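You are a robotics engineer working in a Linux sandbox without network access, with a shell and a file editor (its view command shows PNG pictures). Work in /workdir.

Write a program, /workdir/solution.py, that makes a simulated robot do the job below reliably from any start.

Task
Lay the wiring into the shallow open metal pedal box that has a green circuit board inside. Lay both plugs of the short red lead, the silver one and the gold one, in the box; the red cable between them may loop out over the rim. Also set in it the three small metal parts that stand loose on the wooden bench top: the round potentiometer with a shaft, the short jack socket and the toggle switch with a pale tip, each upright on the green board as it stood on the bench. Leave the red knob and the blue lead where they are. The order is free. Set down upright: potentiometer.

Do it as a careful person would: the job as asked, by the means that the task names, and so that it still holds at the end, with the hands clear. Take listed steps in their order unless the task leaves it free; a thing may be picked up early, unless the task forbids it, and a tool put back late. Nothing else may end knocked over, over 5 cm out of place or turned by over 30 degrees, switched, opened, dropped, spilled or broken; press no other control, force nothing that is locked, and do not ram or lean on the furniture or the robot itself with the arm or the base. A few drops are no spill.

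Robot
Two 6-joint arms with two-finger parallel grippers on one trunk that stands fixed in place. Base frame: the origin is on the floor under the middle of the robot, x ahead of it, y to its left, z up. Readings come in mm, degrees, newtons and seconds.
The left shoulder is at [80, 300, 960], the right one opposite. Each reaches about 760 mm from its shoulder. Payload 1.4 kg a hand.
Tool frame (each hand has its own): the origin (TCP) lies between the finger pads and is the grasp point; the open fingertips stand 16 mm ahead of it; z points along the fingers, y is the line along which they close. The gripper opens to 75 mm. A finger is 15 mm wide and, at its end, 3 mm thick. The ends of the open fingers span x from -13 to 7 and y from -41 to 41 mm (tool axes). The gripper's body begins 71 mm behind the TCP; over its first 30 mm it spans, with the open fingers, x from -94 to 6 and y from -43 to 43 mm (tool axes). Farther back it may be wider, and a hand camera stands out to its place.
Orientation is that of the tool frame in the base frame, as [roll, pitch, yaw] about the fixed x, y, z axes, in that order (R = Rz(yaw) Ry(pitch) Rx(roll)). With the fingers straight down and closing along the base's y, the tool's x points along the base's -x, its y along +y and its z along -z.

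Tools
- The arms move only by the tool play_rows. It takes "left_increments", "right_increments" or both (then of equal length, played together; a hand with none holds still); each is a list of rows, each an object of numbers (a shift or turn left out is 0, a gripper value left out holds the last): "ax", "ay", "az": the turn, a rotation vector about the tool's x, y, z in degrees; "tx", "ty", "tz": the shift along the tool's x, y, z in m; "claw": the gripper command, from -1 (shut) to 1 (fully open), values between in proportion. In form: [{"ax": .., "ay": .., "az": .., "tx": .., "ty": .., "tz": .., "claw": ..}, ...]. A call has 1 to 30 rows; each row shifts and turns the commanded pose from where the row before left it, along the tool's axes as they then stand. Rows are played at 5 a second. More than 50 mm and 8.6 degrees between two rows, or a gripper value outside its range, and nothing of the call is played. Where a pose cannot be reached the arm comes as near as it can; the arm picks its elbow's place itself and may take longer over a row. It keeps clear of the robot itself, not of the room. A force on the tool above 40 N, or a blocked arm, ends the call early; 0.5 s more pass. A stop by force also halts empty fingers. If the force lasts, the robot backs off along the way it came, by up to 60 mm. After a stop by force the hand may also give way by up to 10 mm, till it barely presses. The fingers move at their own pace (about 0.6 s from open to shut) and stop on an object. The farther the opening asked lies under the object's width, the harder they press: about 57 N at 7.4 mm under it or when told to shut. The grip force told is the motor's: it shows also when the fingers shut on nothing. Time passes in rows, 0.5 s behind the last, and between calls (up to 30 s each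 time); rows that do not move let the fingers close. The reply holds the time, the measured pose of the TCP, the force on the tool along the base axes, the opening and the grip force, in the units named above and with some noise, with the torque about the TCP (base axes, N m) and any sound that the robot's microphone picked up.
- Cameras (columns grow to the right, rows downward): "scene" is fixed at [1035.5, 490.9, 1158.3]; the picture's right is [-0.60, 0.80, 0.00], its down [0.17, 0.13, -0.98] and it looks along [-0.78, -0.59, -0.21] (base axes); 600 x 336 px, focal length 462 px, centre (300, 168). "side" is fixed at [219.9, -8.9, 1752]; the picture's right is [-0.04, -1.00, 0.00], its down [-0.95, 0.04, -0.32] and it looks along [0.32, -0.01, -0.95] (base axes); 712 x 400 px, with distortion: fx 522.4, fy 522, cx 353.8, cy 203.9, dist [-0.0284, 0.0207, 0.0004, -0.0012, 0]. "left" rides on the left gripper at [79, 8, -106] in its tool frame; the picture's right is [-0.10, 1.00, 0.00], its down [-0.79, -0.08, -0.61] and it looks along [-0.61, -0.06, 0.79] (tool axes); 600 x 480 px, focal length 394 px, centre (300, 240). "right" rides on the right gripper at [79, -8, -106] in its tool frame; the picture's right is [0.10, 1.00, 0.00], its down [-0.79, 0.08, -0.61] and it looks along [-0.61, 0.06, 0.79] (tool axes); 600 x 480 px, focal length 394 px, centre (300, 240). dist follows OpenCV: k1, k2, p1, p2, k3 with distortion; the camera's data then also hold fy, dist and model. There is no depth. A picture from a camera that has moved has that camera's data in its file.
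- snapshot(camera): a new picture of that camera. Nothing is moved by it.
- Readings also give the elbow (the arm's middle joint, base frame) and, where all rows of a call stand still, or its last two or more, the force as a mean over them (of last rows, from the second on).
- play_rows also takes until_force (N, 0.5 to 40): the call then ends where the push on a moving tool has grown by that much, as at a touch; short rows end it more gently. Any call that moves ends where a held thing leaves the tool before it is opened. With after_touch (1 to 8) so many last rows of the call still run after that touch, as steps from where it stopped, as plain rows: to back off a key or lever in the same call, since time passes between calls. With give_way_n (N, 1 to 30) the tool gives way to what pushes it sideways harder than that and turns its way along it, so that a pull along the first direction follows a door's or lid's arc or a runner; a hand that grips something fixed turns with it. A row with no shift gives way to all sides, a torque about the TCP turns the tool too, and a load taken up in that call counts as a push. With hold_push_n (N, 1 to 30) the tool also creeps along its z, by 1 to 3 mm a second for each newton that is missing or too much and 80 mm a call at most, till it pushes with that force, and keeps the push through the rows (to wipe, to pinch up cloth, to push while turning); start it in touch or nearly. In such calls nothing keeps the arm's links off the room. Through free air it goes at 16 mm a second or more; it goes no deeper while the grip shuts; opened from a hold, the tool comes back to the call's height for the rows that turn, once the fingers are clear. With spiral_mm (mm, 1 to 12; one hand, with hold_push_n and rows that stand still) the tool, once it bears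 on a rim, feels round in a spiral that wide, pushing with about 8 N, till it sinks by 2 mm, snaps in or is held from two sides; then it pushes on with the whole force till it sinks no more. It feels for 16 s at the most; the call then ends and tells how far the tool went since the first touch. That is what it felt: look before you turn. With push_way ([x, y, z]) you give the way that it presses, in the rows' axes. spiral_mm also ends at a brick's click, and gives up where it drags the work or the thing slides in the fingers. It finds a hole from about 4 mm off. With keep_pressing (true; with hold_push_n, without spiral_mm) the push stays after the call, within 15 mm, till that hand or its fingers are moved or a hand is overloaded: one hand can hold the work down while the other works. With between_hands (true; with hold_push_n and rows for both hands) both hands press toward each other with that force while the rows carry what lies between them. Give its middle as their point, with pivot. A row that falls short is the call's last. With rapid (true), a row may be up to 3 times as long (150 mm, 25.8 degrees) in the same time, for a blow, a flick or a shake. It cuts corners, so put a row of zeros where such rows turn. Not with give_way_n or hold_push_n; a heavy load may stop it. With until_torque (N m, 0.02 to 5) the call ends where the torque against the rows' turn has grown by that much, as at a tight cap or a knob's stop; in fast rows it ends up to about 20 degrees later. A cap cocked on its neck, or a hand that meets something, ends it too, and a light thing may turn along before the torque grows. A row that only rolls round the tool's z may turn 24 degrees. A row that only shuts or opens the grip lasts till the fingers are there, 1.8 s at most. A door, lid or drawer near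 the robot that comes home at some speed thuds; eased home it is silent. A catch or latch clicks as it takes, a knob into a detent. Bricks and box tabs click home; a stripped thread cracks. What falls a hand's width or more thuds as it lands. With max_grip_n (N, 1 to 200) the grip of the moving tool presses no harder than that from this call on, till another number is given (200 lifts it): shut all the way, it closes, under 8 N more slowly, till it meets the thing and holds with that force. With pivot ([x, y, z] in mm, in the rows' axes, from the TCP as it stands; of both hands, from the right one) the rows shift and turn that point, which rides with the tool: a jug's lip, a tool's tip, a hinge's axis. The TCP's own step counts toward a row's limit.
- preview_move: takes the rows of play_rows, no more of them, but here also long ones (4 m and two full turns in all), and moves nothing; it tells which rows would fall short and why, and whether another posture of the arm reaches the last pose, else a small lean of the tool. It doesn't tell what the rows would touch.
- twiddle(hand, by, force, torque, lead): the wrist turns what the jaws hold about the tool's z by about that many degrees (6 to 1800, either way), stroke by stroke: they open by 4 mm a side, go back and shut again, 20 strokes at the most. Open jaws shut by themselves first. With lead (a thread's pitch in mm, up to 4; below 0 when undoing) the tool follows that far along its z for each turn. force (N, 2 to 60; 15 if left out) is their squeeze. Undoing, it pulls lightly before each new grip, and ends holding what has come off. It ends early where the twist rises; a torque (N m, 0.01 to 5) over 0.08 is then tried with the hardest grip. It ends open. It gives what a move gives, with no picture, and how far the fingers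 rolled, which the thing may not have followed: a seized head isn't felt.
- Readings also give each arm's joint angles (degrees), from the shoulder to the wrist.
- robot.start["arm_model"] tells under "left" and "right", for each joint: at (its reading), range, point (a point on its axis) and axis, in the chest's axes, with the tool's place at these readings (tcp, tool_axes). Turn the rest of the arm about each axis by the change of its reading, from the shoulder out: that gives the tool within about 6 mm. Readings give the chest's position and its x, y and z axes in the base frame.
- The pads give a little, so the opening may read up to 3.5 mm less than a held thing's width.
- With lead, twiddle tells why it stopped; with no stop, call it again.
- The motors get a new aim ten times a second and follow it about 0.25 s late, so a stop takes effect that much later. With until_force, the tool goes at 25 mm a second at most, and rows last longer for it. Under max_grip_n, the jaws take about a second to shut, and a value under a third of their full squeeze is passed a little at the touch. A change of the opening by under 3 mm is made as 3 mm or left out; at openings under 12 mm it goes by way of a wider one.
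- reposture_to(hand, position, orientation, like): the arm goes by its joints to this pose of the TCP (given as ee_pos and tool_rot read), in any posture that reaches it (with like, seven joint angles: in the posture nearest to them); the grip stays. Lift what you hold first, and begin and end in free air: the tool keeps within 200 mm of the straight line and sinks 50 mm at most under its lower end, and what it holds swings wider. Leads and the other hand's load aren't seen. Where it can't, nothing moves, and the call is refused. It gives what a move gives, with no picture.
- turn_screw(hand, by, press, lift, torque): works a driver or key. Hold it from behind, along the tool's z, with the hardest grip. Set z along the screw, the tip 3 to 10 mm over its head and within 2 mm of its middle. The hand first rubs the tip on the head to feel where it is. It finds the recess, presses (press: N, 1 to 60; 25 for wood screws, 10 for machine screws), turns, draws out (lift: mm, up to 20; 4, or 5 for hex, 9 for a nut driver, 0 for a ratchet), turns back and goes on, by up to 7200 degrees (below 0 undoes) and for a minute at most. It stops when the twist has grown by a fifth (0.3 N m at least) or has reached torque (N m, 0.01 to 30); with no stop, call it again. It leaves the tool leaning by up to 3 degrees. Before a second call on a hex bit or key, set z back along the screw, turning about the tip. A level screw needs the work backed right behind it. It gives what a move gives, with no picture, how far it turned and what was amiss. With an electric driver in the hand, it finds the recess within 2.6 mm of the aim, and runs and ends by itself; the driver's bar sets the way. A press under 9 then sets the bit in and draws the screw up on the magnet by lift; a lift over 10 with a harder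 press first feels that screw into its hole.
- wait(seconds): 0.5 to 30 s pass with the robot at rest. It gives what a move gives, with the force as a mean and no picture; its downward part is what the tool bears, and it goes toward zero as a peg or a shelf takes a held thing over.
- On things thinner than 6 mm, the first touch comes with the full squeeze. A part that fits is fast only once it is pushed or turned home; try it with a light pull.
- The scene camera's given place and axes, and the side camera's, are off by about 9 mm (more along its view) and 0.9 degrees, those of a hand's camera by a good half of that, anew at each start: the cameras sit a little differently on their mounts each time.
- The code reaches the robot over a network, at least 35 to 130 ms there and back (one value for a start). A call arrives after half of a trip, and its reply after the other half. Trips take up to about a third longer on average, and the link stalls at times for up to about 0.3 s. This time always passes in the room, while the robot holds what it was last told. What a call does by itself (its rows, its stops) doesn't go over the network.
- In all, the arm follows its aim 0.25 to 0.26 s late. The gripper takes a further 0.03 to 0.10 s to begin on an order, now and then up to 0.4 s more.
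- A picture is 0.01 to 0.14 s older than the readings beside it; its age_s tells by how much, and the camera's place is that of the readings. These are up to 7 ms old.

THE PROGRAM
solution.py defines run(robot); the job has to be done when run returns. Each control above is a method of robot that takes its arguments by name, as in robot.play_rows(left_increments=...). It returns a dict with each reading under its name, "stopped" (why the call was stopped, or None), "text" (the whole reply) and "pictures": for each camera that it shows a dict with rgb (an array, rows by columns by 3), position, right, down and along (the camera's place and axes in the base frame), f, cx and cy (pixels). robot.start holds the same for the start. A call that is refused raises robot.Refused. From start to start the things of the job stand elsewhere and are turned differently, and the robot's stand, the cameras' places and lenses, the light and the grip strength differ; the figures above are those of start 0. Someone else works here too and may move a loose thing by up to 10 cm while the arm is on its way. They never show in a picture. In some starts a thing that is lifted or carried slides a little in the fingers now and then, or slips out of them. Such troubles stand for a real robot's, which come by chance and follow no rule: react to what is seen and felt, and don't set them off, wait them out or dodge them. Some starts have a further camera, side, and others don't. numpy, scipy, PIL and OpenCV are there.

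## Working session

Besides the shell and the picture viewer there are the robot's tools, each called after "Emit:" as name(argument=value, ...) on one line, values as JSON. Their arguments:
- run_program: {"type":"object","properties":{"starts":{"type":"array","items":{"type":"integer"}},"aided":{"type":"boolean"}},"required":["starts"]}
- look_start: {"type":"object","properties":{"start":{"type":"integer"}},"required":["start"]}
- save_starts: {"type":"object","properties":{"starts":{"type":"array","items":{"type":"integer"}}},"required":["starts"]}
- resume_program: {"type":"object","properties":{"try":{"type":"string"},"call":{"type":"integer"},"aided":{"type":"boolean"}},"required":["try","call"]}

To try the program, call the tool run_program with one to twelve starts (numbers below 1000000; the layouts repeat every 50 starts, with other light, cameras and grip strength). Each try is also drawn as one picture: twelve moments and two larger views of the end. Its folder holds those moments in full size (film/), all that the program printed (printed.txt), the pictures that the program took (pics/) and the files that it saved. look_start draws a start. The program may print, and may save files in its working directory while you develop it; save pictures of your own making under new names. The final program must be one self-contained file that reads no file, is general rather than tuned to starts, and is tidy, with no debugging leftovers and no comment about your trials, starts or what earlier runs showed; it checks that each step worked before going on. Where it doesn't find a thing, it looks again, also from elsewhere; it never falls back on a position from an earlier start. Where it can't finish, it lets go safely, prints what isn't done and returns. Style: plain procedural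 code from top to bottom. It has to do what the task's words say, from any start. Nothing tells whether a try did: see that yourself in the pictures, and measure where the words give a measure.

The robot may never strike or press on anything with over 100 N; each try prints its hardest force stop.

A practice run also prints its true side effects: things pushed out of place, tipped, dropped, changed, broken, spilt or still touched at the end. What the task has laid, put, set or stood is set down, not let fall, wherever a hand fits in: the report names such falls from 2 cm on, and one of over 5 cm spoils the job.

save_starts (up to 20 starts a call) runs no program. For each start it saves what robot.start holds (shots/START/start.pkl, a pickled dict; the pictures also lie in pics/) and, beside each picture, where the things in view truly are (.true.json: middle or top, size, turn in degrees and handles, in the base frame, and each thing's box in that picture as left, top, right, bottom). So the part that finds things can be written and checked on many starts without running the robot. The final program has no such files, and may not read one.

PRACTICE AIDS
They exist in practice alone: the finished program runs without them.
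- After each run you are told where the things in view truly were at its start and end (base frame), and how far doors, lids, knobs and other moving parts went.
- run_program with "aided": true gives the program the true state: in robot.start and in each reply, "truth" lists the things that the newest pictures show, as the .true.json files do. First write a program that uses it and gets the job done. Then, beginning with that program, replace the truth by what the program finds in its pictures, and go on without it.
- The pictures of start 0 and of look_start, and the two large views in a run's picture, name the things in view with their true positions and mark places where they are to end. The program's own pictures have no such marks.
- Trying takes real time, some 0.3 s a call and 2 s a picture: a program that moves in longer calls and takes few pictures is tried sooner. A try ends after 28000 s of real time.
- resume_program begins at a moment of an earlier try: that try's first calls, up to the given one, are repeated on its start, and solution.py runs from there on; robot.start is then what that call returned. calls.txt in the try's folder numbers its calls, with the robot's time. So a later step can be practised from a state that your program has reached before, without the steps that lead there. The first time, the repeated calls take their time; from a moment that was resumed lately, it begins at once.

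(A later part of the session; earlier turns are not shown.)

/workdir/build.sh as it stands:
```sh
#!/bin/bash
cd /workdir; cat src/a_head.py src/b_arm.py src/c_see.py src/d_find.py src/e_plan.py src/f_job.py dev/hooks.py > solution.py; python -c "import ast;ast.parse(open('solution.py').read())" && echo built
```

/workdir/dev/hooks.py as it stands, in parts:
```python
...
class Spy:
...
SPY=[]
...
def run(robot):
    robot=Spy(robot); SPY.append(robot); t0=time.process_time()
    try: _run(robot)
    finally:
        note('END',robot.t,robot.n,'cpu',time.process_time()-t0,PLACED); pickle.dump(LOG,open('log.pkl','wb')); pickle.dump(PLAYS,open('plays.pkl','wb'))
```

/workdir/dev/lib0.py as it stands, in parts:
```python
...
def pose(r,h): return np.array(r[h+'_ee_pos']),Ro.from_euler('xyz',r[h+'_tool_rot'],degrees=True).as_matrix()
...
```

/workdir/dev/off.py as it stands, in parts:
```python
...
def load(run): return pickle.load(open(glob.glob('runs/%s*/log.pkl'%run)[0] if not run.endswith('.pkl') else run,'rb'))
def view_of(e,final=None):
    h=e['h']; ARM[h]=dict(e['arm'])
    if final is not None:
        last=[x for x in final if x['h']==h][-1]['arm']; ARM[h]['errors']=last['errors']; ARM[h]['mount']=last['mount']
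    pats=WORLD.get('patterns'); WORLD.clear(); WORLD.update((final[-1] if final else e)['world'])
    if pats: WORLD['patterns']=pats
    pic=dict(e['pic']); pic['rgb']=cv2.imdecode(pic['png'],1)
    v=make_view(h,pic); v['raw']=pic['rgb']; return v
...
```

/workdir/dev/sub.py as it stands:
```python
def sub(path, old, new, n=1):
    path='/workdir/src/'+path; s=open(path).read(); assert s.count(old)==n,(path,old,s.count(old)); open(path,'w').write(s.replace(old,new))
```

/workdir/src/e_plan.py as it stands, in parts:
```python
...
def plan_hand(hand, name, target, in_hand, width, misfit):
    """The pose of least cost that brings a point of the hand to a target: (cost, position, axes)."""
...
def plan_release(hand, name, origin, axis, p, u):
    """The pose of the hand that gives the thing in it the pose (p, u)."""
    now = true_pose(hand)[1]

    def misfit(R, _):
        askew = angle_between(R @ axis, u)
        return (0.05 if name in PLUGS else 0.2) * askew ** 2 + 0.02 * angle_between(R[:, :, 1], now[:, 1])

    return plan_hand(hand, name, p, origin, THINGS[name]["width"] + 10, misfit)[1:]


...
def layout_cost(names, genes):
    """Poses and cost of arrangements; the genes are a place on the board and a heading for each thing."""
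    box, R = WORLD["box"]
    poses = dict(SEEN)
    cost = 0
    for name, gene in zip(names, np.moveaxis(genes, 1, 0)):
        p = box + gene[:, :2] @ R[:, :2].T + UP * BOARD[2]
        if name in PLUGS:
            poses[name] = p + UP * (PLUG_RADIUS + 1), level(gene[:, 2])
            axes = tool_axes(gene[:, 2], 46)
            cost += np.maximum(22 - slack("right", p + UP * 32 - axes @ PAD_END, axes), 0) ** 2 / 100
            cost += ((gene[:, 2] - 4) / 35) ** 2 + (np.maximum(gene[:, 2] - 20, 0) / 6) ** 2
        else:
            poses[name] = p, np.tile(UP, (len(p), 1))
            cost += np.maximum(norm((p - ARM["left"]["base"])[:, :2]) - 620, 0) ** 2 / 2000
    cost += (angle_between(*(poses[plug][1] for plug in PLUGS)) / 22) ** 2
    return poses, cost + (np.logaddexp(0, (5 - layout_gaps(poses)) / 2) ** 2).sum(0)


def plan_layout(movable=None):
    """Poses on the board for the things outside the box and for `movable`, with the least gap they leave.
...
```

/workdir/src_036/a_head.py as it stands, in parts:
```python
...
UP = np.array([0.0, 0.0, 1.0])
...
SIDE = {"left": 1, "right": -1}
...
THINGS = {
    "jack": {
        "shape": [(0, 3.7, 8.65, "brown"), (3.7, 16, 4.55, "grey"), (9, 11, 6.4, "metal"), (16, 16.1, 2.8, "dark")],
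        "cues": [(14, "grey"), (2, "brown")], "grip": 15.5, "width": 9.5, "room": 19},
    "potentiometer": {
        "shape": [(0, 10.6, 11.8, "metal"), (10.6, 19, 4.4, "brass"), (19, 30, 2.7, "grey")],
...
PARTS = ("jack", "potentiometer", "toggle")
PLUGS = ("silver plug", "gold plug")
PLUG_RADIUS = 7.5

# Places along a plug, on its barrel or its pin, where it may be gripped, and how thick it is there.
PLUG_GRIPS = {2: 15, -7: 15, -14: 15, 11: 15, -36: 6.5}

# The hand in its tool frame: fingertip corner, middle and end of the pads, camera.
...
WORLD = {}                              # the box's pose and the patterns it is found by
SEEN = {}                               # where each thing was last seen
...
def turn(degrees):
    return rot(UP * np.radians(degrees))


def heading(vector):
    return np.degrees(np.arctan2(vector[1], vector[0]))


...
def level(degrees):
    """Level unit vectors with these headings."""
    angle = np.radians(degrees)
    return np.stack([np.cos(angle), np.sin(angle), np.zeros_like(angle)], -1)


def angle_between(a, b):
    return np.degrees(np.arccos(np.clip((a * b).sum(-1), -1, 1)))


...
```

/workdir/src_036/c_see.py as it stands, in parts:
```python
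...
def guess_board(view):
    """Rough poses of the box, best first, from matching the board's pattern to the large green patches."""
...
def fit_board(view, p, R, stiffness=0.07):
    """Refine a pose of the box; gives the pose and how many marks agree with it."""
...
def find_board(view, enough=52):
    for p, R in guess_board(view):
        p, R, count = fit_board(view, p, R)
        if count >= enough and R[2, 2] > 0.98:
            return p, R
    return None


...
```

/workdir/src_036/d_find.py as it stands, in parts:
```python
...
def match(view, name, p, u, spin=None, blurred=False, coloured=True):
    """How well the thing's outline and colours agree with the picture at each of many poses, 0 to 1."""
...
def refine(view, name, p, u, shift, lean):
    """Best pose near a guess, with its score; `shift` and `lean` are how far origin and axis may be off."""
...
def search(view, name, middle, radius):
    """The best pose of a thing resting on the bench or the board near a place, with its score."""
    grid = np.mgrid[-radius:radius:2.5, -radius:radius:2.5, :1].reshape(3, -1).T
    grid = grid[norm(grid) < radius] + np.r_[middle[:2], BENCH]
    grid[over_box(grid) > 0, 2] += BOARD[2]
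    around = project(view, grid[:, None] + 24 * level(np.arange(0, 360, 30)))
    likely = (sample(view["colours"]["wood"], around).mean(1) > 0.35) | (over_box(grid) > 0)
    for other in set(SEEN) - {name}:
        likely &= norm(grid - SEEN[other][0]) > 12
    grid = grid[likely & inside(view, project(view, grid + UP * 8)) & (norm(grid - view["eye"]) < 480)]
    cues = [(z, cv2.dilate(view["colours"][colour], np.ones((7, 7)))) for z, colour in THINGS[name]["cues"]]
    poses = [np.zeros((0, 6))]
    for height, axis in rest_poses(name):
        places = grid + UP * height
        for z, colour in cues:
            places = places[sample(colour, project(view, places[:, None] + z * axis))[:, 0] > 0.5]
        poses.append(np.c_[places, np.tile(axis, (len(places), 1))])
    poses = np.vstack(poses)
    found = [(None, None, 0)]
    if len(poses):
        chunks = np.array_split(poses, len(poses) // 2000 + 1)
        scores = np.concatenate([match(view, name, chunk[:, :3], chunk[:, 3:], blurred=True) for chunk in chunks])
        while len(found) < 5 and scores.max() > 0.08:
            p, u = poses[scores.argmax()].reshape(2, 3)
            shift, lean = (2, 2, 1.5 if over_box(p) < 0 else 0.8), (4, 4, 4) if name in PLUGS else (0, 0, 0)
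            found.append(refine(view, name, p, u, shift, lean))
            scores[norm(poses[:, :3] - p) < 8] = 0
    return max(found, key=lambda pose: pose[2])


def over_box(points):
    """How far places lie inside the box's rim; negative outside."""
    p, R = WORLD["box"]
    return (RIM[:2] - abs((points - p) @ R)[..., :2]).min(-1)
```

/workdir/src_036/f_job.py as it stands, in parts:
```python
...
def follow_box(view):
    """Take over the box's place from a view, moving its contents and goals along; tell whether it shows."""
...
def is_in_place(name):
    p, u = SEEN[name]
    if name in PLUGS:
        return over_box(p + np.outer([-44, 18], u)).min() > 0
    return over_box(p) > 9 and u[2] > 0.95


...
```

```bash
cd /workdir && cat > dev/t52.py <<'P'
import glob,re,numpy as np,collections,sys
np.set_printoptions(precision=1,suppress=True,linewidth=200)
def vec(s): return np.array([float(x) for x in s.split()])
def loc(v,az):
    a=np.radians(az); return np.array([v[0]*np.cos(a)+v[1]*np.sin(a),-v[0]*np.sin(a)+v[1]*np.cos(a),v[2]])
S=collections.defaultdict(list)
for f in sorted(sum([glob.glob('/workdir/runs/%s*/notes.txt'%a) for a in (sys.argv[1:] or ['02[6-9]','03'])],[])):
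    L=open(f).read().split('\n')
    for i,l in enumerate(L):
        m=re.match(r'\[\d+\] release (.*) tilt (\d+) az (-?\d+)',l)
        if m:
            n=m[1]; az=float(m[3])
            pre=L[i-2:i]; post=L[i+1:i+4]
            try:
                S[n,'3 load1'].append(loc(vec(re.search(r'err \[(.*?)\]',pre[0])[1]),az))
                S[n,'3 load1 corr'].append(loc(vec(re.search(r'\[(.*?)\]',pre[0][5:])[1]),az))
                if int(pre[1].split()[2])>=30: S[n,'4 boxshift'].append(loc(vec(re.search(r'\[(.*?)\]',pre[1][5:])[1]),az))
                S[n,'5 touched'].append(loc(vec(re.search(r'\[(.*?)\]',post[0][5:])[1]),az))
                S[n,'6 load2'].append(loc(vec(re.search(r'err \[(.*?)\]',post[1])[1]),az))
                S[n,'7 truth'].append(loc(vec(re.search(r'err \[(.*?)\]',post[2])[1]),az))
            except Exception as e: pass
        m=re.match(r'\[\d+\] grasp (.*) tilt \d+ (\d+) az (-?\d+)',l)
        if m:
            n=m[1]; az=float(m[3])
            try:
                if 'locate' in L[i-2] and 'err' in L[i-2]: S[n,'0 locate'].append(loc(vec(re.search(r'err \[(.*?)\]',L[i-2])[1]),az))
                S[n,'1 hover'].append(loc(vec(re.search(r'err \[(.*?)\]',L[i+1])[1]),az))
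                if 'at grasp' in L[i+2]: S[n,'2 at grasp'].append(loc(vec(re.search(r'err \[(.*?)\]',L[i+3])[1]),az))
            except Exception as e: pass
for k in sorted(S):
    A=np.array(S[k]); print('%-14s %-13s n %2d median %-18s sd %s'%(*k,len(A),np.median(A,0),1.48*np.median(abs(A-np.median(A,0)),0)))
P
python dev/t52.py
```

```text
gold plug      0 locate      n  9 median [-1.6 -2.1 -0.6]   sd [1.2 1.  0.6]
gold plug      1 hover       n 79 median [ 0.8  1.1 -0.3]   sd [1.7 1.8 1. ]
gold plug      2 at grasp    n 56 median [ 1.5  1.3 -0.9]   sd [1.5 2.1 0.8]
gold plug      3 load1       n 50 median [0.1 0.9 0.6]      sd [1.9 1.6 0.7]
gold plug      3 load1 corr  n 50 median [ 0.5 -0.1  0.6]   sd [0.7 0.5 0.7]
gold plug      4 boxshift    n  5 median [ 1.2 -0.4  0.3]   sd [1.2 1.1 0.3]
gold plug      5 touched     n 50 median [-0.8 -0.4  0.8]   sd [1.1 0.8 0.9]
gold plug      6 load2       n 47 median [-0.4 -0.7  0.3]   sd [1.7 1.3 0.6]
gold plug      7 truth       n 47 median [0.3 0.  0. ]      sd [1.7 2.  1.5]
jack           0 locate      n 53 median [-1.9  2.  -0.2]   sd [2.  2.8 0.4]
jack           1 hover       n 62 median [-0.2  2.2 -0.5]   sd [2.4 3.3 0.7]
jack           2 at grasp    n 50 median [ 0.1  1.2 -1.4]   sd [2.2 1.8 0.9]
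jack           3 load1       n 49 median [ 1.6 -1.4  0. ]   sd [1.1 1.  0.6]
jack           3 load1 corr  n 49 median [0.5 0.2 0. ]      sd [0.7 0.5 0.9]
jack           4 boxshift    n 47 median [ 0.4 -1.1  0.5]   sd [1.4 1.3 0.4]
jack           5 touched     n 49 median [-0.4 -0.1  0.5]   sd [0.8 0.4 0.7]
jack           6 load2       n 46 median [ 0.9  0.3 -0.4]   sd [0.9 1.1 0.6]
jack           7 truth       n 46 median [ 1.   0.7 -0.5]   sd [1.5 1.1 0. ]
potentiometer  0 locate      n 49 median [-1.7  1.8 -1. ]   sd [1.4 2.  0.4]
potentiometer  1 hover       n 50 median [ 0.7  0.8 -0.5]   sd [2.5 2.2 1.2]
potentiometer  2 at grasp    n 44 median [ 0.   0.5 -1.1]   sd [2.  1.8 1. ]
potentiometer  3 load1       n 47 median [ 1.1 -1.2 -0.4]   sd [1.5 2.  1. ]
potentiometer  3 load1 corr  n 47 median [ 1.1 -0.1 -0.2]   sd [1.  0.7 0.6]
potentiometer  4 boxshift    n 45 median [ 0.1 -1.3  0.4]   sd [1.4 1.8 0.6]
potentiometer  5 touched     n 47 median [-0.4 -0.   0.5]   sd [0.9 0.5 0.7]
potentiometer  6 load2       n 44 median [ 1.1  0.2 -0.5]   sd [1.2 1.2 0.6]
potentiometer  7 truth       n 44 median [ 1.6  0.4 -0.5]   sd [1.9 1.1 0. ]
silver plug    0 locate      n  6 median [-1.  -1.3 -2.6]   sd [3.5 1.6 0.2]
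silver plug    1 hover       n 53 median [-0.  -0.3  0.4]   sd [1.6 1.5 0.9]
silver plug    2 at grasp    n 53 median [-0.9 -0.5 -0.1]   sd [1.9 1.8 0.7]
silver plug    3 load1       n 52 median [-0.5  1.9  0.8]   sd [2.1 1.9 0.7]
silver plug    3 load1 corr  n 52 median [0.5 0.1 0.3]      sd [0.7 0.5 0.7]
silver plug    4 boxshift    n 21 median [0.7 1.2 1. ]      sd [2.4 1.3 0.3]
silver plug    5 touched     n 52 median [-0.4 -0.1  1.3]   sd [1.7 0.8 0.8]
silver plug    6 load2       n 49 median [-0.8 -0.9  0.6]   sd [1.6 1.3 0.7]
silver plug    7 truth       n 49 median [-0.  -0.4  0. ]   sd [2.2 1.5 0. ]
toggle         0 locate      n 49 median [-1.5  2.3 -1. ]   sd [2.4 2.  0.6]
toggle         1 hover       n 52 median [ 1.7  1.4 -1.4]   sd [2.7 1.9 1. ]
toggle         2 at grasp    n 45 median [ 1.1  0.8 -1.7]   sd [1.7 1.7 0.9]
toggle         3 load1       n 48 median [ 2.9 -0.5 -0.8]   sd [2.1 1.3 1. ]
toggle         3 load1 corr  n 48 median [0.5 0.  0. ]      sd [0.9 0.7 0.8]
toggle         4 boxshift    n 45 median [-0.  -0.3  0.2]   sd [1.4 1.  0.3]
toggle         5 touched     n 48 median [-0.6 -0.1  0.5]   sd [0.9 0.4 1. ]
toggle         6 load2       n 45 median [ 2.9  0.4 -1.3]   sd [1.4 1.2 0.9]
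toggle         7 truth       n 45 median [ 4.1  0.8 -1.5]   sd [1.6 0.8 1.5]
```

```bash
cd /workdir && cat > dev/t39.py <<'P'
exec(open('/workdir/dev/off.py').read())
def note(*a): pass
L=load('028_start71')
for e in L[:60]: view_of(e) if e is L[20] or e is L[55] else None
out=[];hs=[];ins=[]
for yaw in range(0,360,15):
    SEEN.clear(); WORLD['box']=np.array([570.,-40,860]),turn(yaw)
    lay,g=plan_layout(); out.append(g); hs.append([heading(lay[p][1]) for p in PLUGS]); ins.append(over_box(lay['toggle'][0]))
print(np.array(out),np.mean(out)); print(np.round(np.array(hs).T).astype(int)); print(np.array(ins))
P
python dev/t39.py; python - <<'P'
exec(open('dev/sub.py').read())
sub('e_plan.py',"(np.maximum(gene[:, 2] - 20, 0) / 6) ** 2\n","(np.maximum(gene[:, 2] - 10, 0) / 6) ** 2\n")
P
python dev/t39.py
```

```text
[4.6 4.6 4.7 3.7 2.6 2.7 4.6 5.8 5.8 5.7 6.  5.9 6.3 5.2 5.6 6.8 7.  6.7 7.5 6.8 5.2 5.5 5.4 5.3] 5.417306727762852
[[ 24   1  16 -11 -10 -18 -20 -11   3  15 -10   3  16  22 -10 -18 -10  -1   6  19   4  15  -3  11]
 [ 19 -11   2 -11  -8 -35 -32 -24 -11   3 -16  -2  11  20 -16 -17  -9   0   9  20  -1  10  -3   9]]
[21.4 23.6 22.8 21.4 20.9 24.7 21.8 23.4 23.6 21.8 23.6 23.4 23.7 22.2 25.2 24.7 24.1 22.7 24.2 26.3 21.2 21.5 22.4 21.3]
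[4.8 4.8 4.3 3.7 3.7 3.7 4.6 5.5 5.7 5.4 5.8 6.2 5.7 5.1 4.7 6.5 6.6 7.1 7.4 4.8 5.8 5.1 5.2 5.3] 5.309280498337293
[[ -9   1  12 -14   0   9 -20 -12   1  14  -8   4  11  11  -6 -21 -11  -1   6  10   5  11  -2  10]
 [-24 -12   3 -14   4  12 -32 -24 -12   3 -16  -2   9  11 -14 -20  -9  -1   8  13   0   7  -4  10]]
[24.4 23.1 22.6 21.2 20.9 21.  21.8 21.9 21.7 24.  23.1 23.6 22.7 21.9 20.7 24.  22.6 23.1 23.9 24.4 21.9 21.1 21.8 21.4]
```

```bash
cd /workdir && nproc && cat > dev/t53.py <<'P'
# lean detector on logged inspection views
exec(open('/workdir/dev/off.py').read())
def note(*a): pass
from multiprocessing import Pool
NAMES={'jack':'spare jack','potentiometer':'potentiometer','toggle':'spare toggle'}
def work(f):
    L=pickle.load(open(f,'rb')); out=[]
    if not L[0]['truth']: return out
    for i,e in enumerate(L):
        if 'inspect_box' not in e['tag']: continue
        v=view_of(e); SEEN.clear(); SEEN.update(e['seen']); follow_box(v)
        T={t['name']:t for t in e['truth']}
        for n in PARTS:
            if n in e['placed'] and NAMES[n] in T:
                p,u,s=search(v,n,SEEN[n][0],20)
                if s>0.25:
                    p2,u2,s2=refine(v,n,p,u,(2,2,1),(7,7,0))
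                    out.append((f.split('/')[1],i,e['h'],n,T[NAMES[n]].get('tilt'),round(float(s),2),round(float(s2),2),round(float(angle_between(u2,UP)),1)))
    return out
if __name__=='__main__':
    cv2.setNumThreads(1)
    R=sum(Pool(os.cpu_count()).map(work,sorted(glob.glob('runs/03[3-7]*/log.pkl'))),[])
    pickle.dump(R,open('/tmp/lean.pkl','wb'))
    for n in PARTS:
        A=[r for r in R if r[3]==n and not r[4]]
        print(n,len(A),'lean pct',np.percentile([r[7] for r in A],[50,90,99,100]),'gain pct',np.percentile([100*(r[6]-r[5]) for r in A],[50,90,99,100]))
        for r in sorted(A,key=lambda r:r[5]-r[6])[:5]: print('   ',r)
    for r in R:
        if r[4]: print(r)
P
OMP_NUM_THREADS=1 OPENBLAS_NUM_THREADS=1 python dev/t53.py
```

```text
2
jack 195 lean pct [ 2.3  4.9  9.2 10. ] gain pct [1.  3.6 6.  6. ]
    ('033_start74', 49, 'right', 'jack', 0, 0.5, 0.56, 5.2)
    ('035_start170', 44, 'right', 'jack', 0, 0.59, 0.65, 2.5)
    ('033_start77', 41, 'right', 'jack', 0, 0.28, 0.34, 5.8)
    ('033_start76', 25, 'left', 'jack', 0, 0.65, 0.71, 3.6)
    ('035_start130', 46, 'right', 'jack', 0, 0.44, 0.49, 4.8)
potentiometer 175 lean pct [1.2 2.8 5.5 6.5] gain pct [1.  3.  5.3 6. ]
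    ('037_start255', 31, 'left', 'potentiometer', 0, 0.43, 0.49, 4.2)
    ('037_start255', 57, 'right', 'potentiometer', 0, 0.4, 0.46, 6.5)
    ('035_start155', 60, 'right', 'potentiometer', 0, 0.38, 0.43, 1.7)
    ('035_start130', 37, 'left', 'potentiometer', 0, 0.56, 0.61, 1.6)
    ('033_start74', 34, 'left', 'potentiometer', 0, 0.49, 0.53, 2.1)
toggle 120 lean pct [1.3 2.8 3.9 4.1] gain pct [ 1.  3.  6. 11.]
    ('033_start74', 48, 'right', 'toggle', 0, 0.31, 0.42, 2.2)
    ('033_start74', 42, 'right', 'toggle', 0, 0.39, 0.45, 3.1)
    ('033_start77', 41, 'right', 'toggle', 0, 0.35, 0.41, 3.7)
    ('033_start74', 49, 'right', 'toggle', 0, 0.39, 0.44, 3.2)
    ('035_start121', 32, 'left', 'toggle', 0, 0.59, 0.63, 3.6)
('037_start255', 31, 'left', 'toggle', 11, 0.49, 0.55, 4.3)
('037_start255', 40, 'right', 'toggle', 13, 0.34, 0.6, 13.2)
('037_start255', 41, 'right', 'toggle', 13, 0.3, 0.52, 8.0)
('037_start255', 42, 'right', 'toggle', 13, 0.33, 0.56, 10.6)
('037_start255', 43, 'right', 'toggle', 13, 0.33, 0.53, 13.0)
('037_start255', 47, 'left', 'toggle', 13, 0.48, 0.53, 2.6)
('037_start255', 54, 'right', 'toggle', 13, 0.3, 0.49, 12.0)
('037_start255', 55, 'right', 'toggle', 13, 0.33, 0.57, 9.4)
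('037_start255', 56, 'right', 'toggle', 13, 0.34, 0.6, 13.2)
('037_start255', 57, 'right', 'toggle', 13, 0.3, 0.61, 12.5)
('037_start255', 64, 'left', 'toggle', 13, 0.45, 0.54, 3.3)
('037_start255', 66, 'right', 'toggle', 13, 0.35, 0.59, 12.6)
('037_start255', 67, 'right', 'toggle', 13, 0.31, 0.51, 8.4)
('037_start255', 68, 'right', 'toggle', 13, 0.36, 0.59, 10.6)
('037_start255', 69, 'right', 'toggle', 13, 0.32, 0.6, 12.0)
('037_start255', 71, 'left', 'toggle', 13, 0.5, 0.59, 3.0)
('037_start255', 72, 'left', 'toggle', 13, 0.36, 0.49, 8.0)
('037_start255', 74, 'right', 'toggle', 13, 0.34, 0.66, 13.4)
('037_start255', 75, 'right', 'toggle', 13, 0.32, 0.56, 9.1)
('037_start255', 76, 'right', 'toggle', 13, 0.35, 0.58, 10.5)
('037_start255', 77, 'right', 'toggle', 13, 0.33, 0.6, 12.2)
('037_start255', 80, 'left', 'toggle', 13, 0.42, 0.56, 7.2)
```

```bash
cd /workdir && python - <<'P'
exec(open('dev/sub.py').read())
sub('a_head.py','''PLUG_RADIUS = 7.5
''','''PLUG_RADIUS = 7.5

# How much farther from the camera than it is a part appears in the fingers.
DEPTH_BIAS = {"jack": 1.2, "potentiometer": 1.8, "toggle": 3.5}
''')
sub('e_plan.py','''    return plan_hand(hand, name, p, origin, THINGS[name]["width"] + 10, misfit)[1:]
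''','''    _, target, R = plan_hand(hand, name, p, origin, THINGS[name]["width"] + 10, misfit)
    return target + DEPTH_BIAS.get(name, 0) * level(heading(R[:, 2])), R
''')
sub('d_find.py','''    return max(found, key=lambda pose: pose[2])
''','''    p, u, score = max(found, key=lambda pose: pose[2])
    if name in PARTS and score > 0.25 and over_box(p) > 0:
        known = SEEN.get(name, (p, u))[1]
        leaning = refine(view, name, p, known, (2, 2, 1), (7, 7, 0))
        if leaning[2] > score + 0.15 * is_upright(known):
            return leaning
    return p, u, score


def is_upright(axis):
    return angle_between(axis, UP) < 7
''')
sub('d_find.py','''    """The best pose of a thing resting on the bench or the board near a place, with its score."""
''','''    """The best pose of a thing resting on the bench or the board near a place, with its score.

    A part in the box is taken to lean only if that fits clearly better, or if it was seen to lean before.
    """
''')
sub('f_job.py','''    return over_box(p) > 9 and u[2] > 0.95
''','''    return over_box(p) > 9 and is_upright(u)
''')
P
./build.sh; sed -n 1,400p src/b_arm.py; grep -n "snapshot" runs/037_start255/calls.txt | sed -n 28,34p
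```

```text
built
# ---------------------------------------------------------------- arm model

def set_up_arm(hand, start):
    model = start["arm_model"][hand]
    base, shoulder, _, elbow, pitch, yaw, roll = np.array(model["point"]) + start["chest position"]
    axis = np.array(model["axis"][6])
    wrist = roll + axis * ((yaw - roll) @ axis)
    tcp = np.array(model["tcp"]) + start["chest position"]
    arm = ARM[hand] = {
        "base": np.array([base[0], base[1], shoulder[2]]),
        "links": [norm((shoulder - base)[:2]), norm(elbow - shoulder), norm(pitch - elbow), norm(wrist - pitch)],
        "tcp": np.array(model["tool_axes"]) @ (tcp - wrist),
        "errors": np.zeros(13), "mount": np.zeros(3), "sightings": [], "load": None,
    }
    take_readings(hand, start)
    arm["command"] = arm["read"]
    arm["wrist_limit"] = arm["q"][3] + np.radians(model["range"][4][1] - model["at"][4])


def take_readings(hand, reply):
    arm = ARM[hand]
    R = Rotation.from_euler("xyz", reply[hand + "_tool_rot"], degrees=True).as_matrix()
    arm["read"] = np.array(reply[hand + "_ee_pos"]), R
    arm["q"] = joints(hand, *arm["read"])
    arm["width"] = reply[hand + "_width"]


def joints(hand, p, R):
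    """Angles (base, upper arm's rise, elbow bend, wrist bend, yaw, roll) for one pose or many."""
    arm = ARM[hand]
    offset, upper, fore, link = arm["links"]
    w = p - R @ arm["tcp"] - arm["base"]
    base = np.arctan2(w[..., 1], w[..., 0])
    M = R @ DOWNWARD
    c, s = np.cos(base)[..., None], np.sin(base)[..., None]
    outward, across = c * M[..., 0, :] + s * M[..., 1, :], c * M[..., 1, :] - s * M[..., 0, :]
    lean = -np.arctan2(outward[..., 2], M[..., 2, 2])
    r = norm(w[..., :2]) - offset - link * np.sin(lean)
    z = w[..., 2] + link * np.cos(lean)
    bend = np.arccos(np.clip((r * r + z * z - upper ** 2 - fore ** 2) / (2 * upper * fore), -1, 1))
    rise = np.arctan2(z, r) + np.arctan2(fore * np.sin(bend), upper + fore * np.cos(bend))
    return np.stack([base, rise, bend, rise - bend + np.pi / 2 - lean,
                     -np.arcsin(np.clip(across[..., 2], -1, 1)), np.arctan2(across[..., 0], across[..., 1])], -1)


def forward(hand, q):
    arm = ARM[hand]
    offset, upper, fore, link = arm["links"]
    angles = np.array([q[1], q[1] - q[2], q[1] - q[2] - q[3]])
    lengths = np.array([upper, fore, link])
    plane = rot(UP * q[0])
    R = plane @ rot([0, -angles[2] - np.pi / 2, 0]) @ rot([q[4], 0, 0]) @ rot(UP * q[5]) @ DOWNWARD
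    wrist = arm["base"] + plane @ [offset + lengths @ np.cos(angles), 0, lengths @ np.sin(angles)]
    return wrist + R @ arm["tcp"], R


def joint_error(q, errors):
    """True minus read angles: an offset in each joint and the sag of those that bear weight."""
    upper, fore, hand = np.cos([q[1], q[1] - q[2], q[1] - q[2] - q[3]])
    sag = errors[6:9] * [1.0 - upper, fore - 0.8, hand - 0.5]
    return np.radians(errors[:6] + np.r_[0, sag, 0, 0])


def true_pose(hand, q=None, errors=None):
    arm = ARM[hand]
    q = arm["q"] if q is None else q
    errors = arm["errors"] if errors is None else errors
    p, R = forward(hand, q + joint_error(q, errors))
    return p + UP * errors[9], R


def joints_for(hand, p, R):
    """The angles that will be read when the tool truly has this pose."""
    errors = ARM[hand]["errors"]
    q = joints(hand, p - UP * errors[9], R)
    return q - joint_error(q, errors)


def slack(hand, p, R):
    """Degrees left to the nearest joint limit, for one pose or many; negative out of reach."""
    arm = ARM[hand]
    q = np.degrees(joints(hand, p - UP * arm["errors"][9], R))
    bend = q[..., 2]
    q = q - arm["errors"][:6]
    return np.min([np.minimum(bend, q[..., 2]) - 16, np.degrees(arm["wrist_limit"]) - 3 - q[..., 3],
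                   110 - q[..., 1], 140 - q[..., 2], 70 - abs(q[..., 4]), 110 - abs(q[..., 5])], axis=0)


# ---------------------------------------------------------------- motion

def play(robot, hand, poses, width=None, **options):
    """Command these poses one row each; Trouble if the arm is stopped. Fingers narrow only from half way on."""
    arm, rows = ARM[hand], []
    for (p0, R0), (p, R) in zip([arm["command"]] + poses, poses):
        step = np.r_[R0.T @ (p - p0) / 1000, np.degrees(unrot(R0.T @ R))]
        rows.append(dict(zip(("tx", "ty", "tz", "ax", "ay", "az"), step.tolist())))
    if width is not None:
        rows[len(rows) // 2 if width < arm["width"] else 0]["claw"] = float(np.clip(width / 37.5 - 1, -1, 1))
    for first in range(0, len(rows), 30):
        try:
            reply = robot.play_rows(**{hand + "_increments": rows[first:first + 30]}, **options)
        except robot.Refused as refusal:
            raise Trouble(f"a move of the {hand} arm was refused ({refusal})")
        take_readings(hand, reply)
        arm["command"] = poses[:first + 30][-1]
        if reply["stopped"]:
            arm["command"] = arm["read"]
            raise Trouble(f"the {hand} arm was stopped ({reply['stopped']})")


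def leads(hand):
    """How far each joint's command is ahead of its reading."""
    return joints(hand, *ARM[hand]["command"]) - ARM[hand]["q"]


def strain(hand):
    """How far the tool's command is ahead of its reading."""
    return norm(ARM[hand]["command"][0] - ARM[hand]["read"][0])


def ease(robot, hand):
    """Draw the command back to the arm, so that it hardly pushes any more."""
    shares = np.linspace(1, 4 / strain(hand), int(strain(hand) / 10) + 3)[1:]
    play(robot, hand, [forward(hand, ARM[hand]["q"] + leads(hand) * share) for share in shares])


def run_through(robot, hand, path, width=None):
    """Follow joint waypoints, leading each joint a little to make up for its friction."""
    lead, poses = leads(hand), []
    for before, q in zip([ARM[hand]["q"]] + path, path):
        lead = np.clip(lead + (q - before), *FRICTION)
        poses.append(forward(hand, q + lead))
    play(robot, hand, poses, width)
    if strain(hand) > 28:
        ease(robot, hand)
        raise Trouble(f"the {hand} arm is held up")


def lowest(p, R):
    return np.minimum((p + R @ TIP)[..., 2], (p + R @ CAMERA)[..., 2] - 20)


def raised(hand, q, p, height):
    """Joint angles after the shoulder alone has lifted the tool from p by about this height."""
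    return q + np.multiply.outer(height / norm((p - ARM[hand]["base"])[..., :2]), np.eye(6)[1])


def above(hand, p, R, height):
    return true_pose(hand, raised(hand, joints_for(hand, p, R), p, height))


def travel(robot, hand, p, R, width=None, pace=30):
    """Swing to a pose, never under the lower of the two ends and just over what is in the way."""
    direct = np.linspace(ARM[hand]["q"], joints_for(hand, p, R), 40)
    ps, Rs = map(np.array, zip(*[true_pose(hand, q) for q in direct]))
    lifts = lift_over(hand, ps, Rs, max(ARM[hand]["width"], width or 0))
    lifts = np.minimum(np.maximum.accumulate(lifts), np.maximum.accumulate(lifts[::-1])[::-1])
    lifts = (lifts - np.maximum(norm((ps[:, None] - ps)[..., :2]) - 8, 0)).max(1)
    lifts = np.maximum(lifts, lowest(ps, Rs)[[0, -1]].min() - lowest(ps, Rs))
    path = np.vstack([direct[0], raised(hand, direct, ps, lifts), direct[-1]])
    poses = [true_pose(hand, q) for q in path]
    times = np.cumsum([0] + [max(norm(p1 - p0) / pace, np.degrees(norm(unrot(R1 @ R0.T))) / 5, 1e-6)
                             for (p0, R0), (p1, R1) in zip(poses, poses[1:])])
    shares = np.linspace(0, 1, int(1.25 * times[-1]) + 3)[1:]
    moments = times[-1] * (shares + shares ** 2 * (3 - 2 * shares)) / 2
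    run_through(robot, hand, list(np.transpose([np.interp(moments, times, angles) for angles in path.T])), width)


def glide(robot, hand, p, R, width=None, pace=8):
    """Move along a straight line."""
    p0, R0 = true_pose(hand)
    twist = unrot(R @ R0.T)
    count = int(max(norm(p - p0) / pace, np.degrees(norm(twist)) / 3)) + 1
    shares = np.minimum(np.arange(1, count + 3) / count, 1)
    run_through(robot, hand, [joints_for(hand, p0 + (p - p0) * s, rot(twist * s) @ R0) for s in shares], width)


def nudge(robot, hand, shift):
    """Shift the tool a little by base, shoulder and wrist; the elbow, which moves by fits, is left alone."""
    q, used = ARM[hand]["q"], np.eye(6)[[0, 1, 3]]
    slopes = [(forward(hand, q + joint / 1000)[0] - forward(hand, q)[0]) * 1000 for joint in used]
    step = np.linalg.solve(np.transpose(slopes), shift) @ used
    lead = np.where(step > 0.001, np.maximum(leads(hand), 0.7 * FRICTION[1]), leads(hand))
    lead = np.where(step < -0.001, np.minimum(lead, 0.7 * FRICTION[0]), lead)
    play(robot, hand, [forward(hand, q + lead + step * share) for share in (0.5, 1, 1)])


def settle(robot, hand, p, across, height):
    """Nudge the tool until it rests at a position, within these bounds."""
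    for attempt in range(6):
        miss = p - true_pose(hand)[0]
        miss *= abs(miss) > np.array([0.7 * across, 0.7 * across, height])
        if norm(miss[:2]) < across and not miss[2] or strain(hand) > 14:
            return
        nudge(robot, hand, np.clip(0.8 * miss, -4, 4))


def rise(robot, hand, height):
    """Lift the hand until the readings show that it has gained this height."""
    top = true_pose(hand)[0][2] + height
    for attempt in range(3):
        p, R = true_pose(hand)
        if p[2] < top:
            glide(robot, hand, *above(hand, p, R, top - p[2] + 6), pace=5)


def set_fingers(robot, hand, width, **options):
    """Work the fingers with the arm at rest; their opening afterwards tells what they hold."""
    for attempt in range(2):
        try:
            if strain(hand) > 10:
                ease(robot, hand)
            return play(robot, hand, [ARM[hand]["command"]] * 4, width, **options)
        except Trouble:
            continue


def park(robot, hand):
    travel(robot, hand, ARM[hand]["base"] + [250, 70 * SIDE[hand], 60], tool_axes(10 * SIDE[hand], 25))


103:103 174.2 s snapshot
107:107 180.1 s snapshot
115:115 194.4 s snapshot
121:121 202.1 s snapshot
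126:126 209.6 s snapshot
130:130 220.2 s snapshot
133:133 224.6 s snapshot
```

Emit:
resume_program(try="037_start255", call=126, aided=true)

```text
start 255: the program crashed; ended at 210 s after 0 calls; force stops 0; side effects: none; picture: runs/038_start255/film.png
truly, at the start (base frame, mm): red lead silver plug middle [513.0, -185.0, 867.0], turned -90.0 degrees; open pedal chassis middle [628.0, -53.0, 880.0], turned 88.0 degrees; red lead gold plug middle [513.0, -245.0, 867.0], turned 90.0 degrees; potentiometer middle [538.0, 127.0, 875.0], turned -26.0 degrees; spare jack middle [631.0, 74.0, 868.0], turned 29.0 degrees; spare toggle middle [483.0, 114.0, 880.0], turned 146.0 degrees; blue lead silver plug middle [513.0, -325.0, 867.0], turned -90.0 degrees; spare knob middle [520.0, 230.0, 867.0], turned 90.0 degrees; blue lead gold plug middle [513.0, -385.0, 867.0], turned 90.0 degrees; blue lead middle [625.0, -349.0, 864.0]; red lead middle [625.0, -209.0, 864.0]; rechargeable battery middle [550.0, -505.0, 889.0], turned -90.0 degrees; rechargeable battery middle [550.0, -535.0, 889.0], turned -90.0 degrees; battery holder middle [550.0, -550.0, 871.0], turned -90.0 degrees; rechargeable battery middle [550.0, -565.0, 889.0], turned -90.0 degrees; rechargeable battery middle [550.0, -595.0, 889.0], turned -90.0 degrees
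truly, at the end (base frame, mm): red lead silver plug middle [513.0, -185.0, 867.0], turned -90.0 degrees; open pedal chassis middle [628.0, -53.0, 880.0], turned 88.0 degrees; red lead gold plug middle [513.0, -245.0, 867.0], turned 90.0 degrees; potentiometer middle [628.0, -14.0, 903.0], turned -36.0 degrees; spare jack middle [600.0, -42.0, 896.0], turned 22.0 degrees; spare toggle middle [599.0, -11.0, 910.0], turned 139.0 degrees; red lead middle [625.0, -209.0, 864.0]; guitar lead silver plug middle [731.0, -157.0, 867.0], turned 151.0 degrees; blue lead gold plug middle [513.0, -385.0, 867.0], turned 90.0 degrees; spare knob middle [520.0, 230.0, 867.0], turned 90.0 degrees; blue lead silver plug middle [513.0, -325.0, 867.0], turned -90.0 degrees; rechargeable battery middle [550.0, -505.0, 889.0], turned -90.0 degrees; rechargeable battery middle [550.0, -535.0, 889.0], turned -90.0 degrees; battery holder middle [550.0, -550.0, 871.0], turned -90.0 degrees; rechargeable battery middle [550.0, -565.0, 889.0], turned -90.0 degrees; tuner power switch middle [877.0, -148.0, 909.0], turned to -12.0 degrees (shut -12.0, open 12.0)
truly, parts that move: tuner power switch turns from -12 (shut) to 12 (open) degrees: -12 at the start, -12 to -12 on the way, -12 at the end
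Traceback (most recent call last):
  File "solution.py", line 1379, in run
    try: _run(robot)
         ~~~~^^^^^^^
  File "solution.py", line 1318, in run
    tries = dict.fromkeys(THINGS, 5 if tried(start_up, robot) else 0)
                                       ~~~~~^^^^^^^^^^^^^^^^^
  File "solution.py", line 1269, in tried
    step(*arguments)
    ~~~~^^^^^^^^^^^^
  File "solution.py", line 1280, in start_up
    make_view(hand, robot.start["pictures"][hand])
                    ~~~~~~~~~~~~~~~~~~~~~~~^^^^^^
KeyError: 'right'
```

```bash
cd /workdir && sed -n 119,128p runs/037_start255/calls.txt
```

```text
119 200.3 s play_rows
120 202.0 s wait
121 202.1 s snapshot
122 203.8 s play_rows
123 206.3 s play_rows
124 207.8 s play_rows
125 209.4 s wait
126 209.6 s snapshot
127 215.1 s play_rows
128 218.4 s play_rows
```

Emit:
resume_program(try="037_start255", call=124, aided=true)

```text
start 255: the program crashed; ended at 208 s after 0 calls; force stops 0; side effects: none; picture: runs/039_start255/film.png
truly, at the start (base frame, mm): red lead silver plug middle [513.0, -185.0, 867.0], turned -90.0 degrees; open pedal chassis middle [628.0, -53.0, 880.0], turned 88.0 degrees; red lead gold plug middle [513.0, -245.0, 867.0], turned 90.0 degrees; potentiometer middle [538.0, 127.0, 875.0], turned -26.0 degrees; spare jack middle [631.0, 74.0, 868.0], turned 29.0 degrees; spare toggle middle [483.0, 114.0, 880.0], turned 146.0 degrees; blue lead silver plug middle [513.0, -325.0, 867.0], turned -90.0 degrees; spare knob middle [520.0, 230.0, 867.0], turned 90.0 degrees; blue lead gold plug middle [513.0, -385.0, 867.0], turned 90.0 degrees; blue lead middle [625.0, -349.0, 864.0]; red lead middle [625.0, -209.0, 864.0]; rechargeable battery middle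 [550.0, -505.0, 889.0], turned -90.0 degrees; rechargeable battery middle [550.0, -535.0, 889.0], turned -90.0 degrees; battery holder middle [550.0, -550.0, 871.0], turned -90.0 degrees; rechargeable battery middle [550.0, -565.0, 889.0], turned -90.0 degrees; rechargeable battery middle [550.0, -595.0, 889.0], turned -90.0 degrees
truly, at the end (base frame, mm): red lead silver plug middle [513.0, -185.0, 867.0], turned -90.0 degrees; open pedal chassis middle [628.0, -53.0, 880.0], turned 88.0 degrees; red lead gold plug middle [513.0, -245.0, 867.0], turned 90.0 degrees; potentiometer middle [628.0, -14.0, 903.0], turned -36.0 degrees; spare jack middle [600.0, -42.0, 896.0], turned 22.0 degrees; spare toggle middle [599.0, -11.0, 910.0], turned 139.0 degrees; red lead middle [625.0, -209.0, 864.0]; guitar lead silver plug middle [731.0, -157.0, 867.0], turned 151.0 degrees; blue lead gold plug middle [513.0, -385.0, 867.0], turned 90.0 degrees; blue lead silver plug middle [513.0, -325.0, 867.0], turned -90.0 degrees; spare knob middle [520.0, 230.0, 867.0], turned 90.0 degrees; rechargeable battery middle [550.0, -505.0, 889.0], turned -90.0 degrees; rechargeable battery middle [550.0, -535.0, 889.0], turned -90.0 degrees; battery holder middle [550.0, -550.0, 871.0], turned -90.0 degrees; rechargeable battery middle [550.0, -565.0, 889.0], turned -90.0 degrees; tuner power switch middle [877.0, -148.0, 909.0], turned to -12.0 degrees (shut -12.0, open 12.0)
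truly, parts that move: tuner power switch turns from -12 (shut) to 12 (open) degrees: -12 at the start, -12 to -12 on the way, -12 at the end
Traceback (most recent call last):
  File "solution.py", line 1379, in run
    try: _run(robot)
         ~~~~^^^^^^^
  File "solution.py", line 1318, in run
    tries = dict.fromkeys(THINGS, 5 if tried(start_up, robot) else 0)
                                       ~~~~~^^^^^^^^^^^^^^^^^
  File "solution.py", line 1269, in tried
    step(*arguments)
    ~~~~^^^^^^^^^^^^
  File "solution.py", line 1280, in start_up
    make_view(hand, robot.start["pictures"][hand])
                    ~~~~~~~~~~~~~~~~~~~~~~~^^^^^^
KeyError: 'left'
```

```bash
cd /workdir && python - <<'P'
t=open('dev/hooks.py').read()
t=t.replace("    robot=Spy(robot); SPY.append(robot); t0=time.process_time()\n","""    robot=Spy(robot); SPY.append(robot); t0=time.process_time()
    if not all(h in robot.start.get('pictures',{}) for h in SIDE):
        w=robot.r.wait(seconds=1); robot.start={**robot.start,**w,'pictures':{h:robot.r.snapshot(camera=h)['pictures'][h] for h in SIDE}}
""")
open('dev/hooks.py','w').write(t)
P
./build.sh
```

```text
built
```

Emit:
resume_program(try="037_start255", call=124, aided=true)

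```text
start 255: the program ran to its end; ended at 330 s after 69 calls; force stops 0; side effects: none; picture: runs/040_start255/film.png
truly, at the start (base frame, mm): red lead silver plug middle [513.0, -185.0, 867.0], turned -90.0 degrees; open pedal chassis middle [628.0, -53.0, 880.0], turned 88.0 degrees; red lead gold plug middle [513.0, -245.0, 867.0], turned 90.0 degrees; potentiometer middle [538.0, 127.0, 875.0], turned -26.0 degrees; spare jack middle [631.0, 74.0, 868.0], turned 29.0 degrees; spare toggle middle [483.0, 114.0, 880.0], turned 146.0 degrees; blue lead silver plug middle [513.0, -325.0, 867.0], turned -90.0 degrees; spare knob middle [520.0, 230.0, 867.0], turned 90.0 degrees; blue lead gold plug middle [513.0, -385.0, 867.0], turned 90.0 degrees; blue lead middle [625.0, -349.0, 864.0]; red lead middle [625.0, -209.0, 864.0]; rechargeable battery middle [550.0, -505.0, 889.0], turned -90.0 degrees; rechargeable battery middle [550.0, -535.0, 889.0], turned -90.0 degrees; battery holder middle [550.0, -550.0, 871.0], turned -90.0 degrees; rechargeable battery middle [550.0, -565.0, 889.0], turned -90.0 degrees; rechargeable battery middle [550.0, -595.0, 889.0], turned -90.0 degrees
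truly, at the end (base frame, mm): red lead silver plug middle [513.0, -185.0, 867.0], turned -90.0 degrees; open pedal chassis middle [628.0, -53.0, 880.0], turned 88.0 degrees; red lead gold plug middle [513.0, -245.0, 867.0], turned 90.0 degrees; potentiometer middle [628.0, -14.0, 903.0], turned -36.0 degrees; spare jack middle [600.0, -42.0, 896.0], turned 22.0 degrees; spare toggle middle [599.0, -11.0, 910.0], turned 139.0 degrees; blue lead gold plug middle [513.0, -385.0, 867.0], turned 90.0 degrees; blue lead silver plug middle [513.0, -325.0, 867.0], turned -90.0 degrees; spare knob middle [520.0, 230.0, 867.0], turned 90.0 degrees; rechargeable battery middle [550.0, -505.0, 889.0], turned -90.0 degrees; rechargeable battery middle [550.0, -535.0, 889.0], turned -90.0 degrees; battery holder middle [550.0, -550.0, 871.0], turned -90.0 degrees; rechargeable battery middle [550.0, -565.0, 889.0], turned -90.0 degrees; blue lead middle [625.0, -349.0, 864.0]; rechargeable battery middle [550.0, -595.0, 889.0], turned -90.0 degrees; red lead middle [625.0, -209.0, 864.0]
truly, parts that move: tuner power switch turns from -12 (shut) to 12 (open) degrees: -12 at the start, -12 to -12 on the way, -12 at the end
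Trouble: the box is not to be found
Not done: the jack is not in the box.
Not done: the potentiometer is not in the box.
Not done: the toggle is not in the box.
Not done: the silver plug is not in the box.
Not done: the gold plug is not in the box.
```

```bash
cd /workdir && cat > dev/t54.py <<'P'
exec(open('/workdir/dev/off.py').read())
def note(*a): pass
for f in sorted(glob.glob('runs/040*/log.pkl'))+sorted(glob.glob('runs/03[3-7]*/log.pkl')):
    L=pickle.load(open(f,'rb')); out=[]
    for e in L[:14]:
        if 'calibrate' not in e['tag']: continue
        v=view_of(e); best=0
        for p,R in guess_board(v):
            best=max(best,fit_board(v,p,R)[2])
            if best>=52: break
        out.append(best)
    print(f.split('/')[1],out)
P
python dev/t54.py; python - <<'P'
t=open('dev/hooks.py').read()
t=t.replace("        w=robot.r.wait(seconds=1);","        find_board.__defaults__=(36,); w=robot.r.wait(seconds=1);")
open('dev/hooks.py','w').write(t)
P
./build.sh
```

```text
040_start255 [53, 44, 42, 42, 53, 53, 47, 46, 47, 58, 46, 18, 15, 40]
033_start55 [66, 71, 67, 68, 72, 72, 68, 70, 70, 68]
033_start72 [0, 71, 60, 14, 77, 74, 78, 75, 77, 68, 71]
033_start73 [61, 64, 21, 77, 72, 77, 76, 77, 73, 75]
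033_start74 [49, 76, 69, 58, 74, 73, 71, 54, 67, 61, 64]
033_start76 [21, 73, 63, 22, 76, 72, 77, 69, 72, 62, 72]
033_start77 [76, 73, 60, 72, 72, 70, 54, 64, 65, 69]
034_start105 [75, 67, 70, 67, 70, 75, 69, 70, 66, 66]
034_start120 [67, 71, 62, 72, 76, 74, 69, 73, 72, 70]
034_start165 [76, 61, 49, 67, 65, 72, 66, 68, 68, 68]
034_start179 [64, 61, 47, 64, 64, 75, 69, 67, 74, 72]
034_start81 [71, 52, 17, 69, 59, 78, 74, 77, 74, 73]
034_start82 [47, 78, 64, 0, 72, 75, 73, 77, 76, 77, 70]
035_start121 [74, 66, 69, 76, 77, 74, 60, 62, 68, 65]
035_start130 [76, 62, 56, 74, 68, 72, 65, 68, 52, 69]
035_start155 [77, 61, 65, 66, 69, 76, 63, 70, 66, 65]
035_start170 [68, 71, 62, 71, 77, 74, 64, 70, 69, 73]
036_start155 [77, 62, 64, 65, 69, 73, 65, 70, 65, 68]
036_start171 [73, 60, 67, 67, 73, 76, 60, 68, 67, 66]
036_start180 [74, 64, 59, 74, 71, 77, 70, 74, 64, 71]
036_start205 [72, 70, 70, 67, 71, 67, 67, 74, 67, 70]
037_start171 [75, 59, 65, 71, 71, 75, 60, 70, 64, 63]
037_start215 [75, 68, 54, 70, 64, 75, 69, 70, 68, 76]
037_start216 [76, 61, 58, 71, 66, 74, 65, 65, 58, 68]
037_start220 [70, 76, 65, 75, 76, 76, 72, 72, 70, 72]
037_start221 [75, 65, 69, 74, 75, 71, 60, 62, 66, 64]
037_start255 [77, 62, 68, 66, 72, 73, 58, 72, 63, 66]
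built
```

Emit:
resume_program(try="037_start255", call=124, aided=true)

```text
start 255: the program ran to its end; ended at 590 s after 223 calls; force stops 0; side effects: none; picture: runs/041_start255/film.png
truly, at the start (base frame, mm): red lead silver plug middle [513.0, -185.0, 867.0], turned -90.0 degrees; open pedal chassis middle [628.0, -53.0, 880.0], turned 88.0 degrees; red lead gold plug middle [513.0, -245.0, 867.0], turned 90.0 degrees; potentiometer middle [538.0, 127.0, 875.0], turned -26.0 degrees; spare jack middle [631.0, 74.0, 868.0], turned 29.0 degrees; spare toggle middle [483.0, 114.0, 880.0], turned 146.0 degrees; blue lead silver plug middle [513.0, -325.0, 867.0], turned -90.0 degrees; spare knob middle [520.0, 230.0, 867.0], turned 90.0 degrees; blue lead gold plug middle [513.0, -385.0, 867.0], turned 90.0 degrees; blue lead middle [625.0, -349.0, 864.0]; red lead middle [625.0, -209.0, 864.0]; rechargeable battery middle [550.0, -505.0, 889.0], turned -90.0 degrees; rechargeable battery middle [550.0, -535.0, 889.0], turned -90.0 degrees; battery holder middle [550.0, -550.0, 871.0], turned -90.0 degrees; rechargeable battery middle [550.0, -565.0, 889.0], turned -90.0 degrees; rechargeable battery middle [550.0, -595.0, 889.0], turned -90.0 degrees
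truly, at the end (base frame, mm): red lead silver plug middle [622.0, -64.0, 896.0], turned 97.0 degrees; open pedal chassis middle [628.0, -53.0, 880.0], turned 88.0 degrees; red lead gold plug middle [617.0, -94.0, 896.0], turned 73.0 degrees; potentiometer middle [628.0, -14.0, 903.0], turned -36.0 degrees; spare jack middle [600.0, -42.0, 896.0], turned 22.0 degrees; spare toggle middle [601.0, -13.0, 908.0], turned 129.0 degrees; blue lead gold plug middle [513.0, -385.0, 867.0], turned 90.0 degrees; blue lead silver plug middle [513.0, -325.0, 867.0], turned -90.0 degrees; spare knob middle [520.0, 230.0, 867.0], turned 90.0 degrees; rechargeable battery middle [550.0, -505.0, 889.0], turned -90.0 degrees; rechargeable battery middle [550.0, -535.0, 889.0], turned -90.0 degrees; battery holder middle [550.0, -550.0, 871.0], turned -90.0 degrees; rechargeable battery middle [550.0, -565.0, 889.0], turned -90.0 degrees; rechargeable battery middle [550.0, -595.0, 889.0], turned -90.0 degrees; blue lead middle [625.0, -349.0, 864.0]; guitar pickup middle [540.0, -720.0, 869.0], turned -100.0 degrees
truly, parts that move: tuner power switch turns from -12 (shut) to 12 (open) degrees: -12 at the start, -12 to -12 on the way, -12 at the end; battery tester contact arm turns from 0 (shut) to 110 (open) degrees: -0 at the start, -0 to -0 on the way, -0 at the end
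The jack is in the box.
The potentiometer is in the box.
The toggle is in the box.
The silver plug is in the box.
The gold plug is in the box.
```

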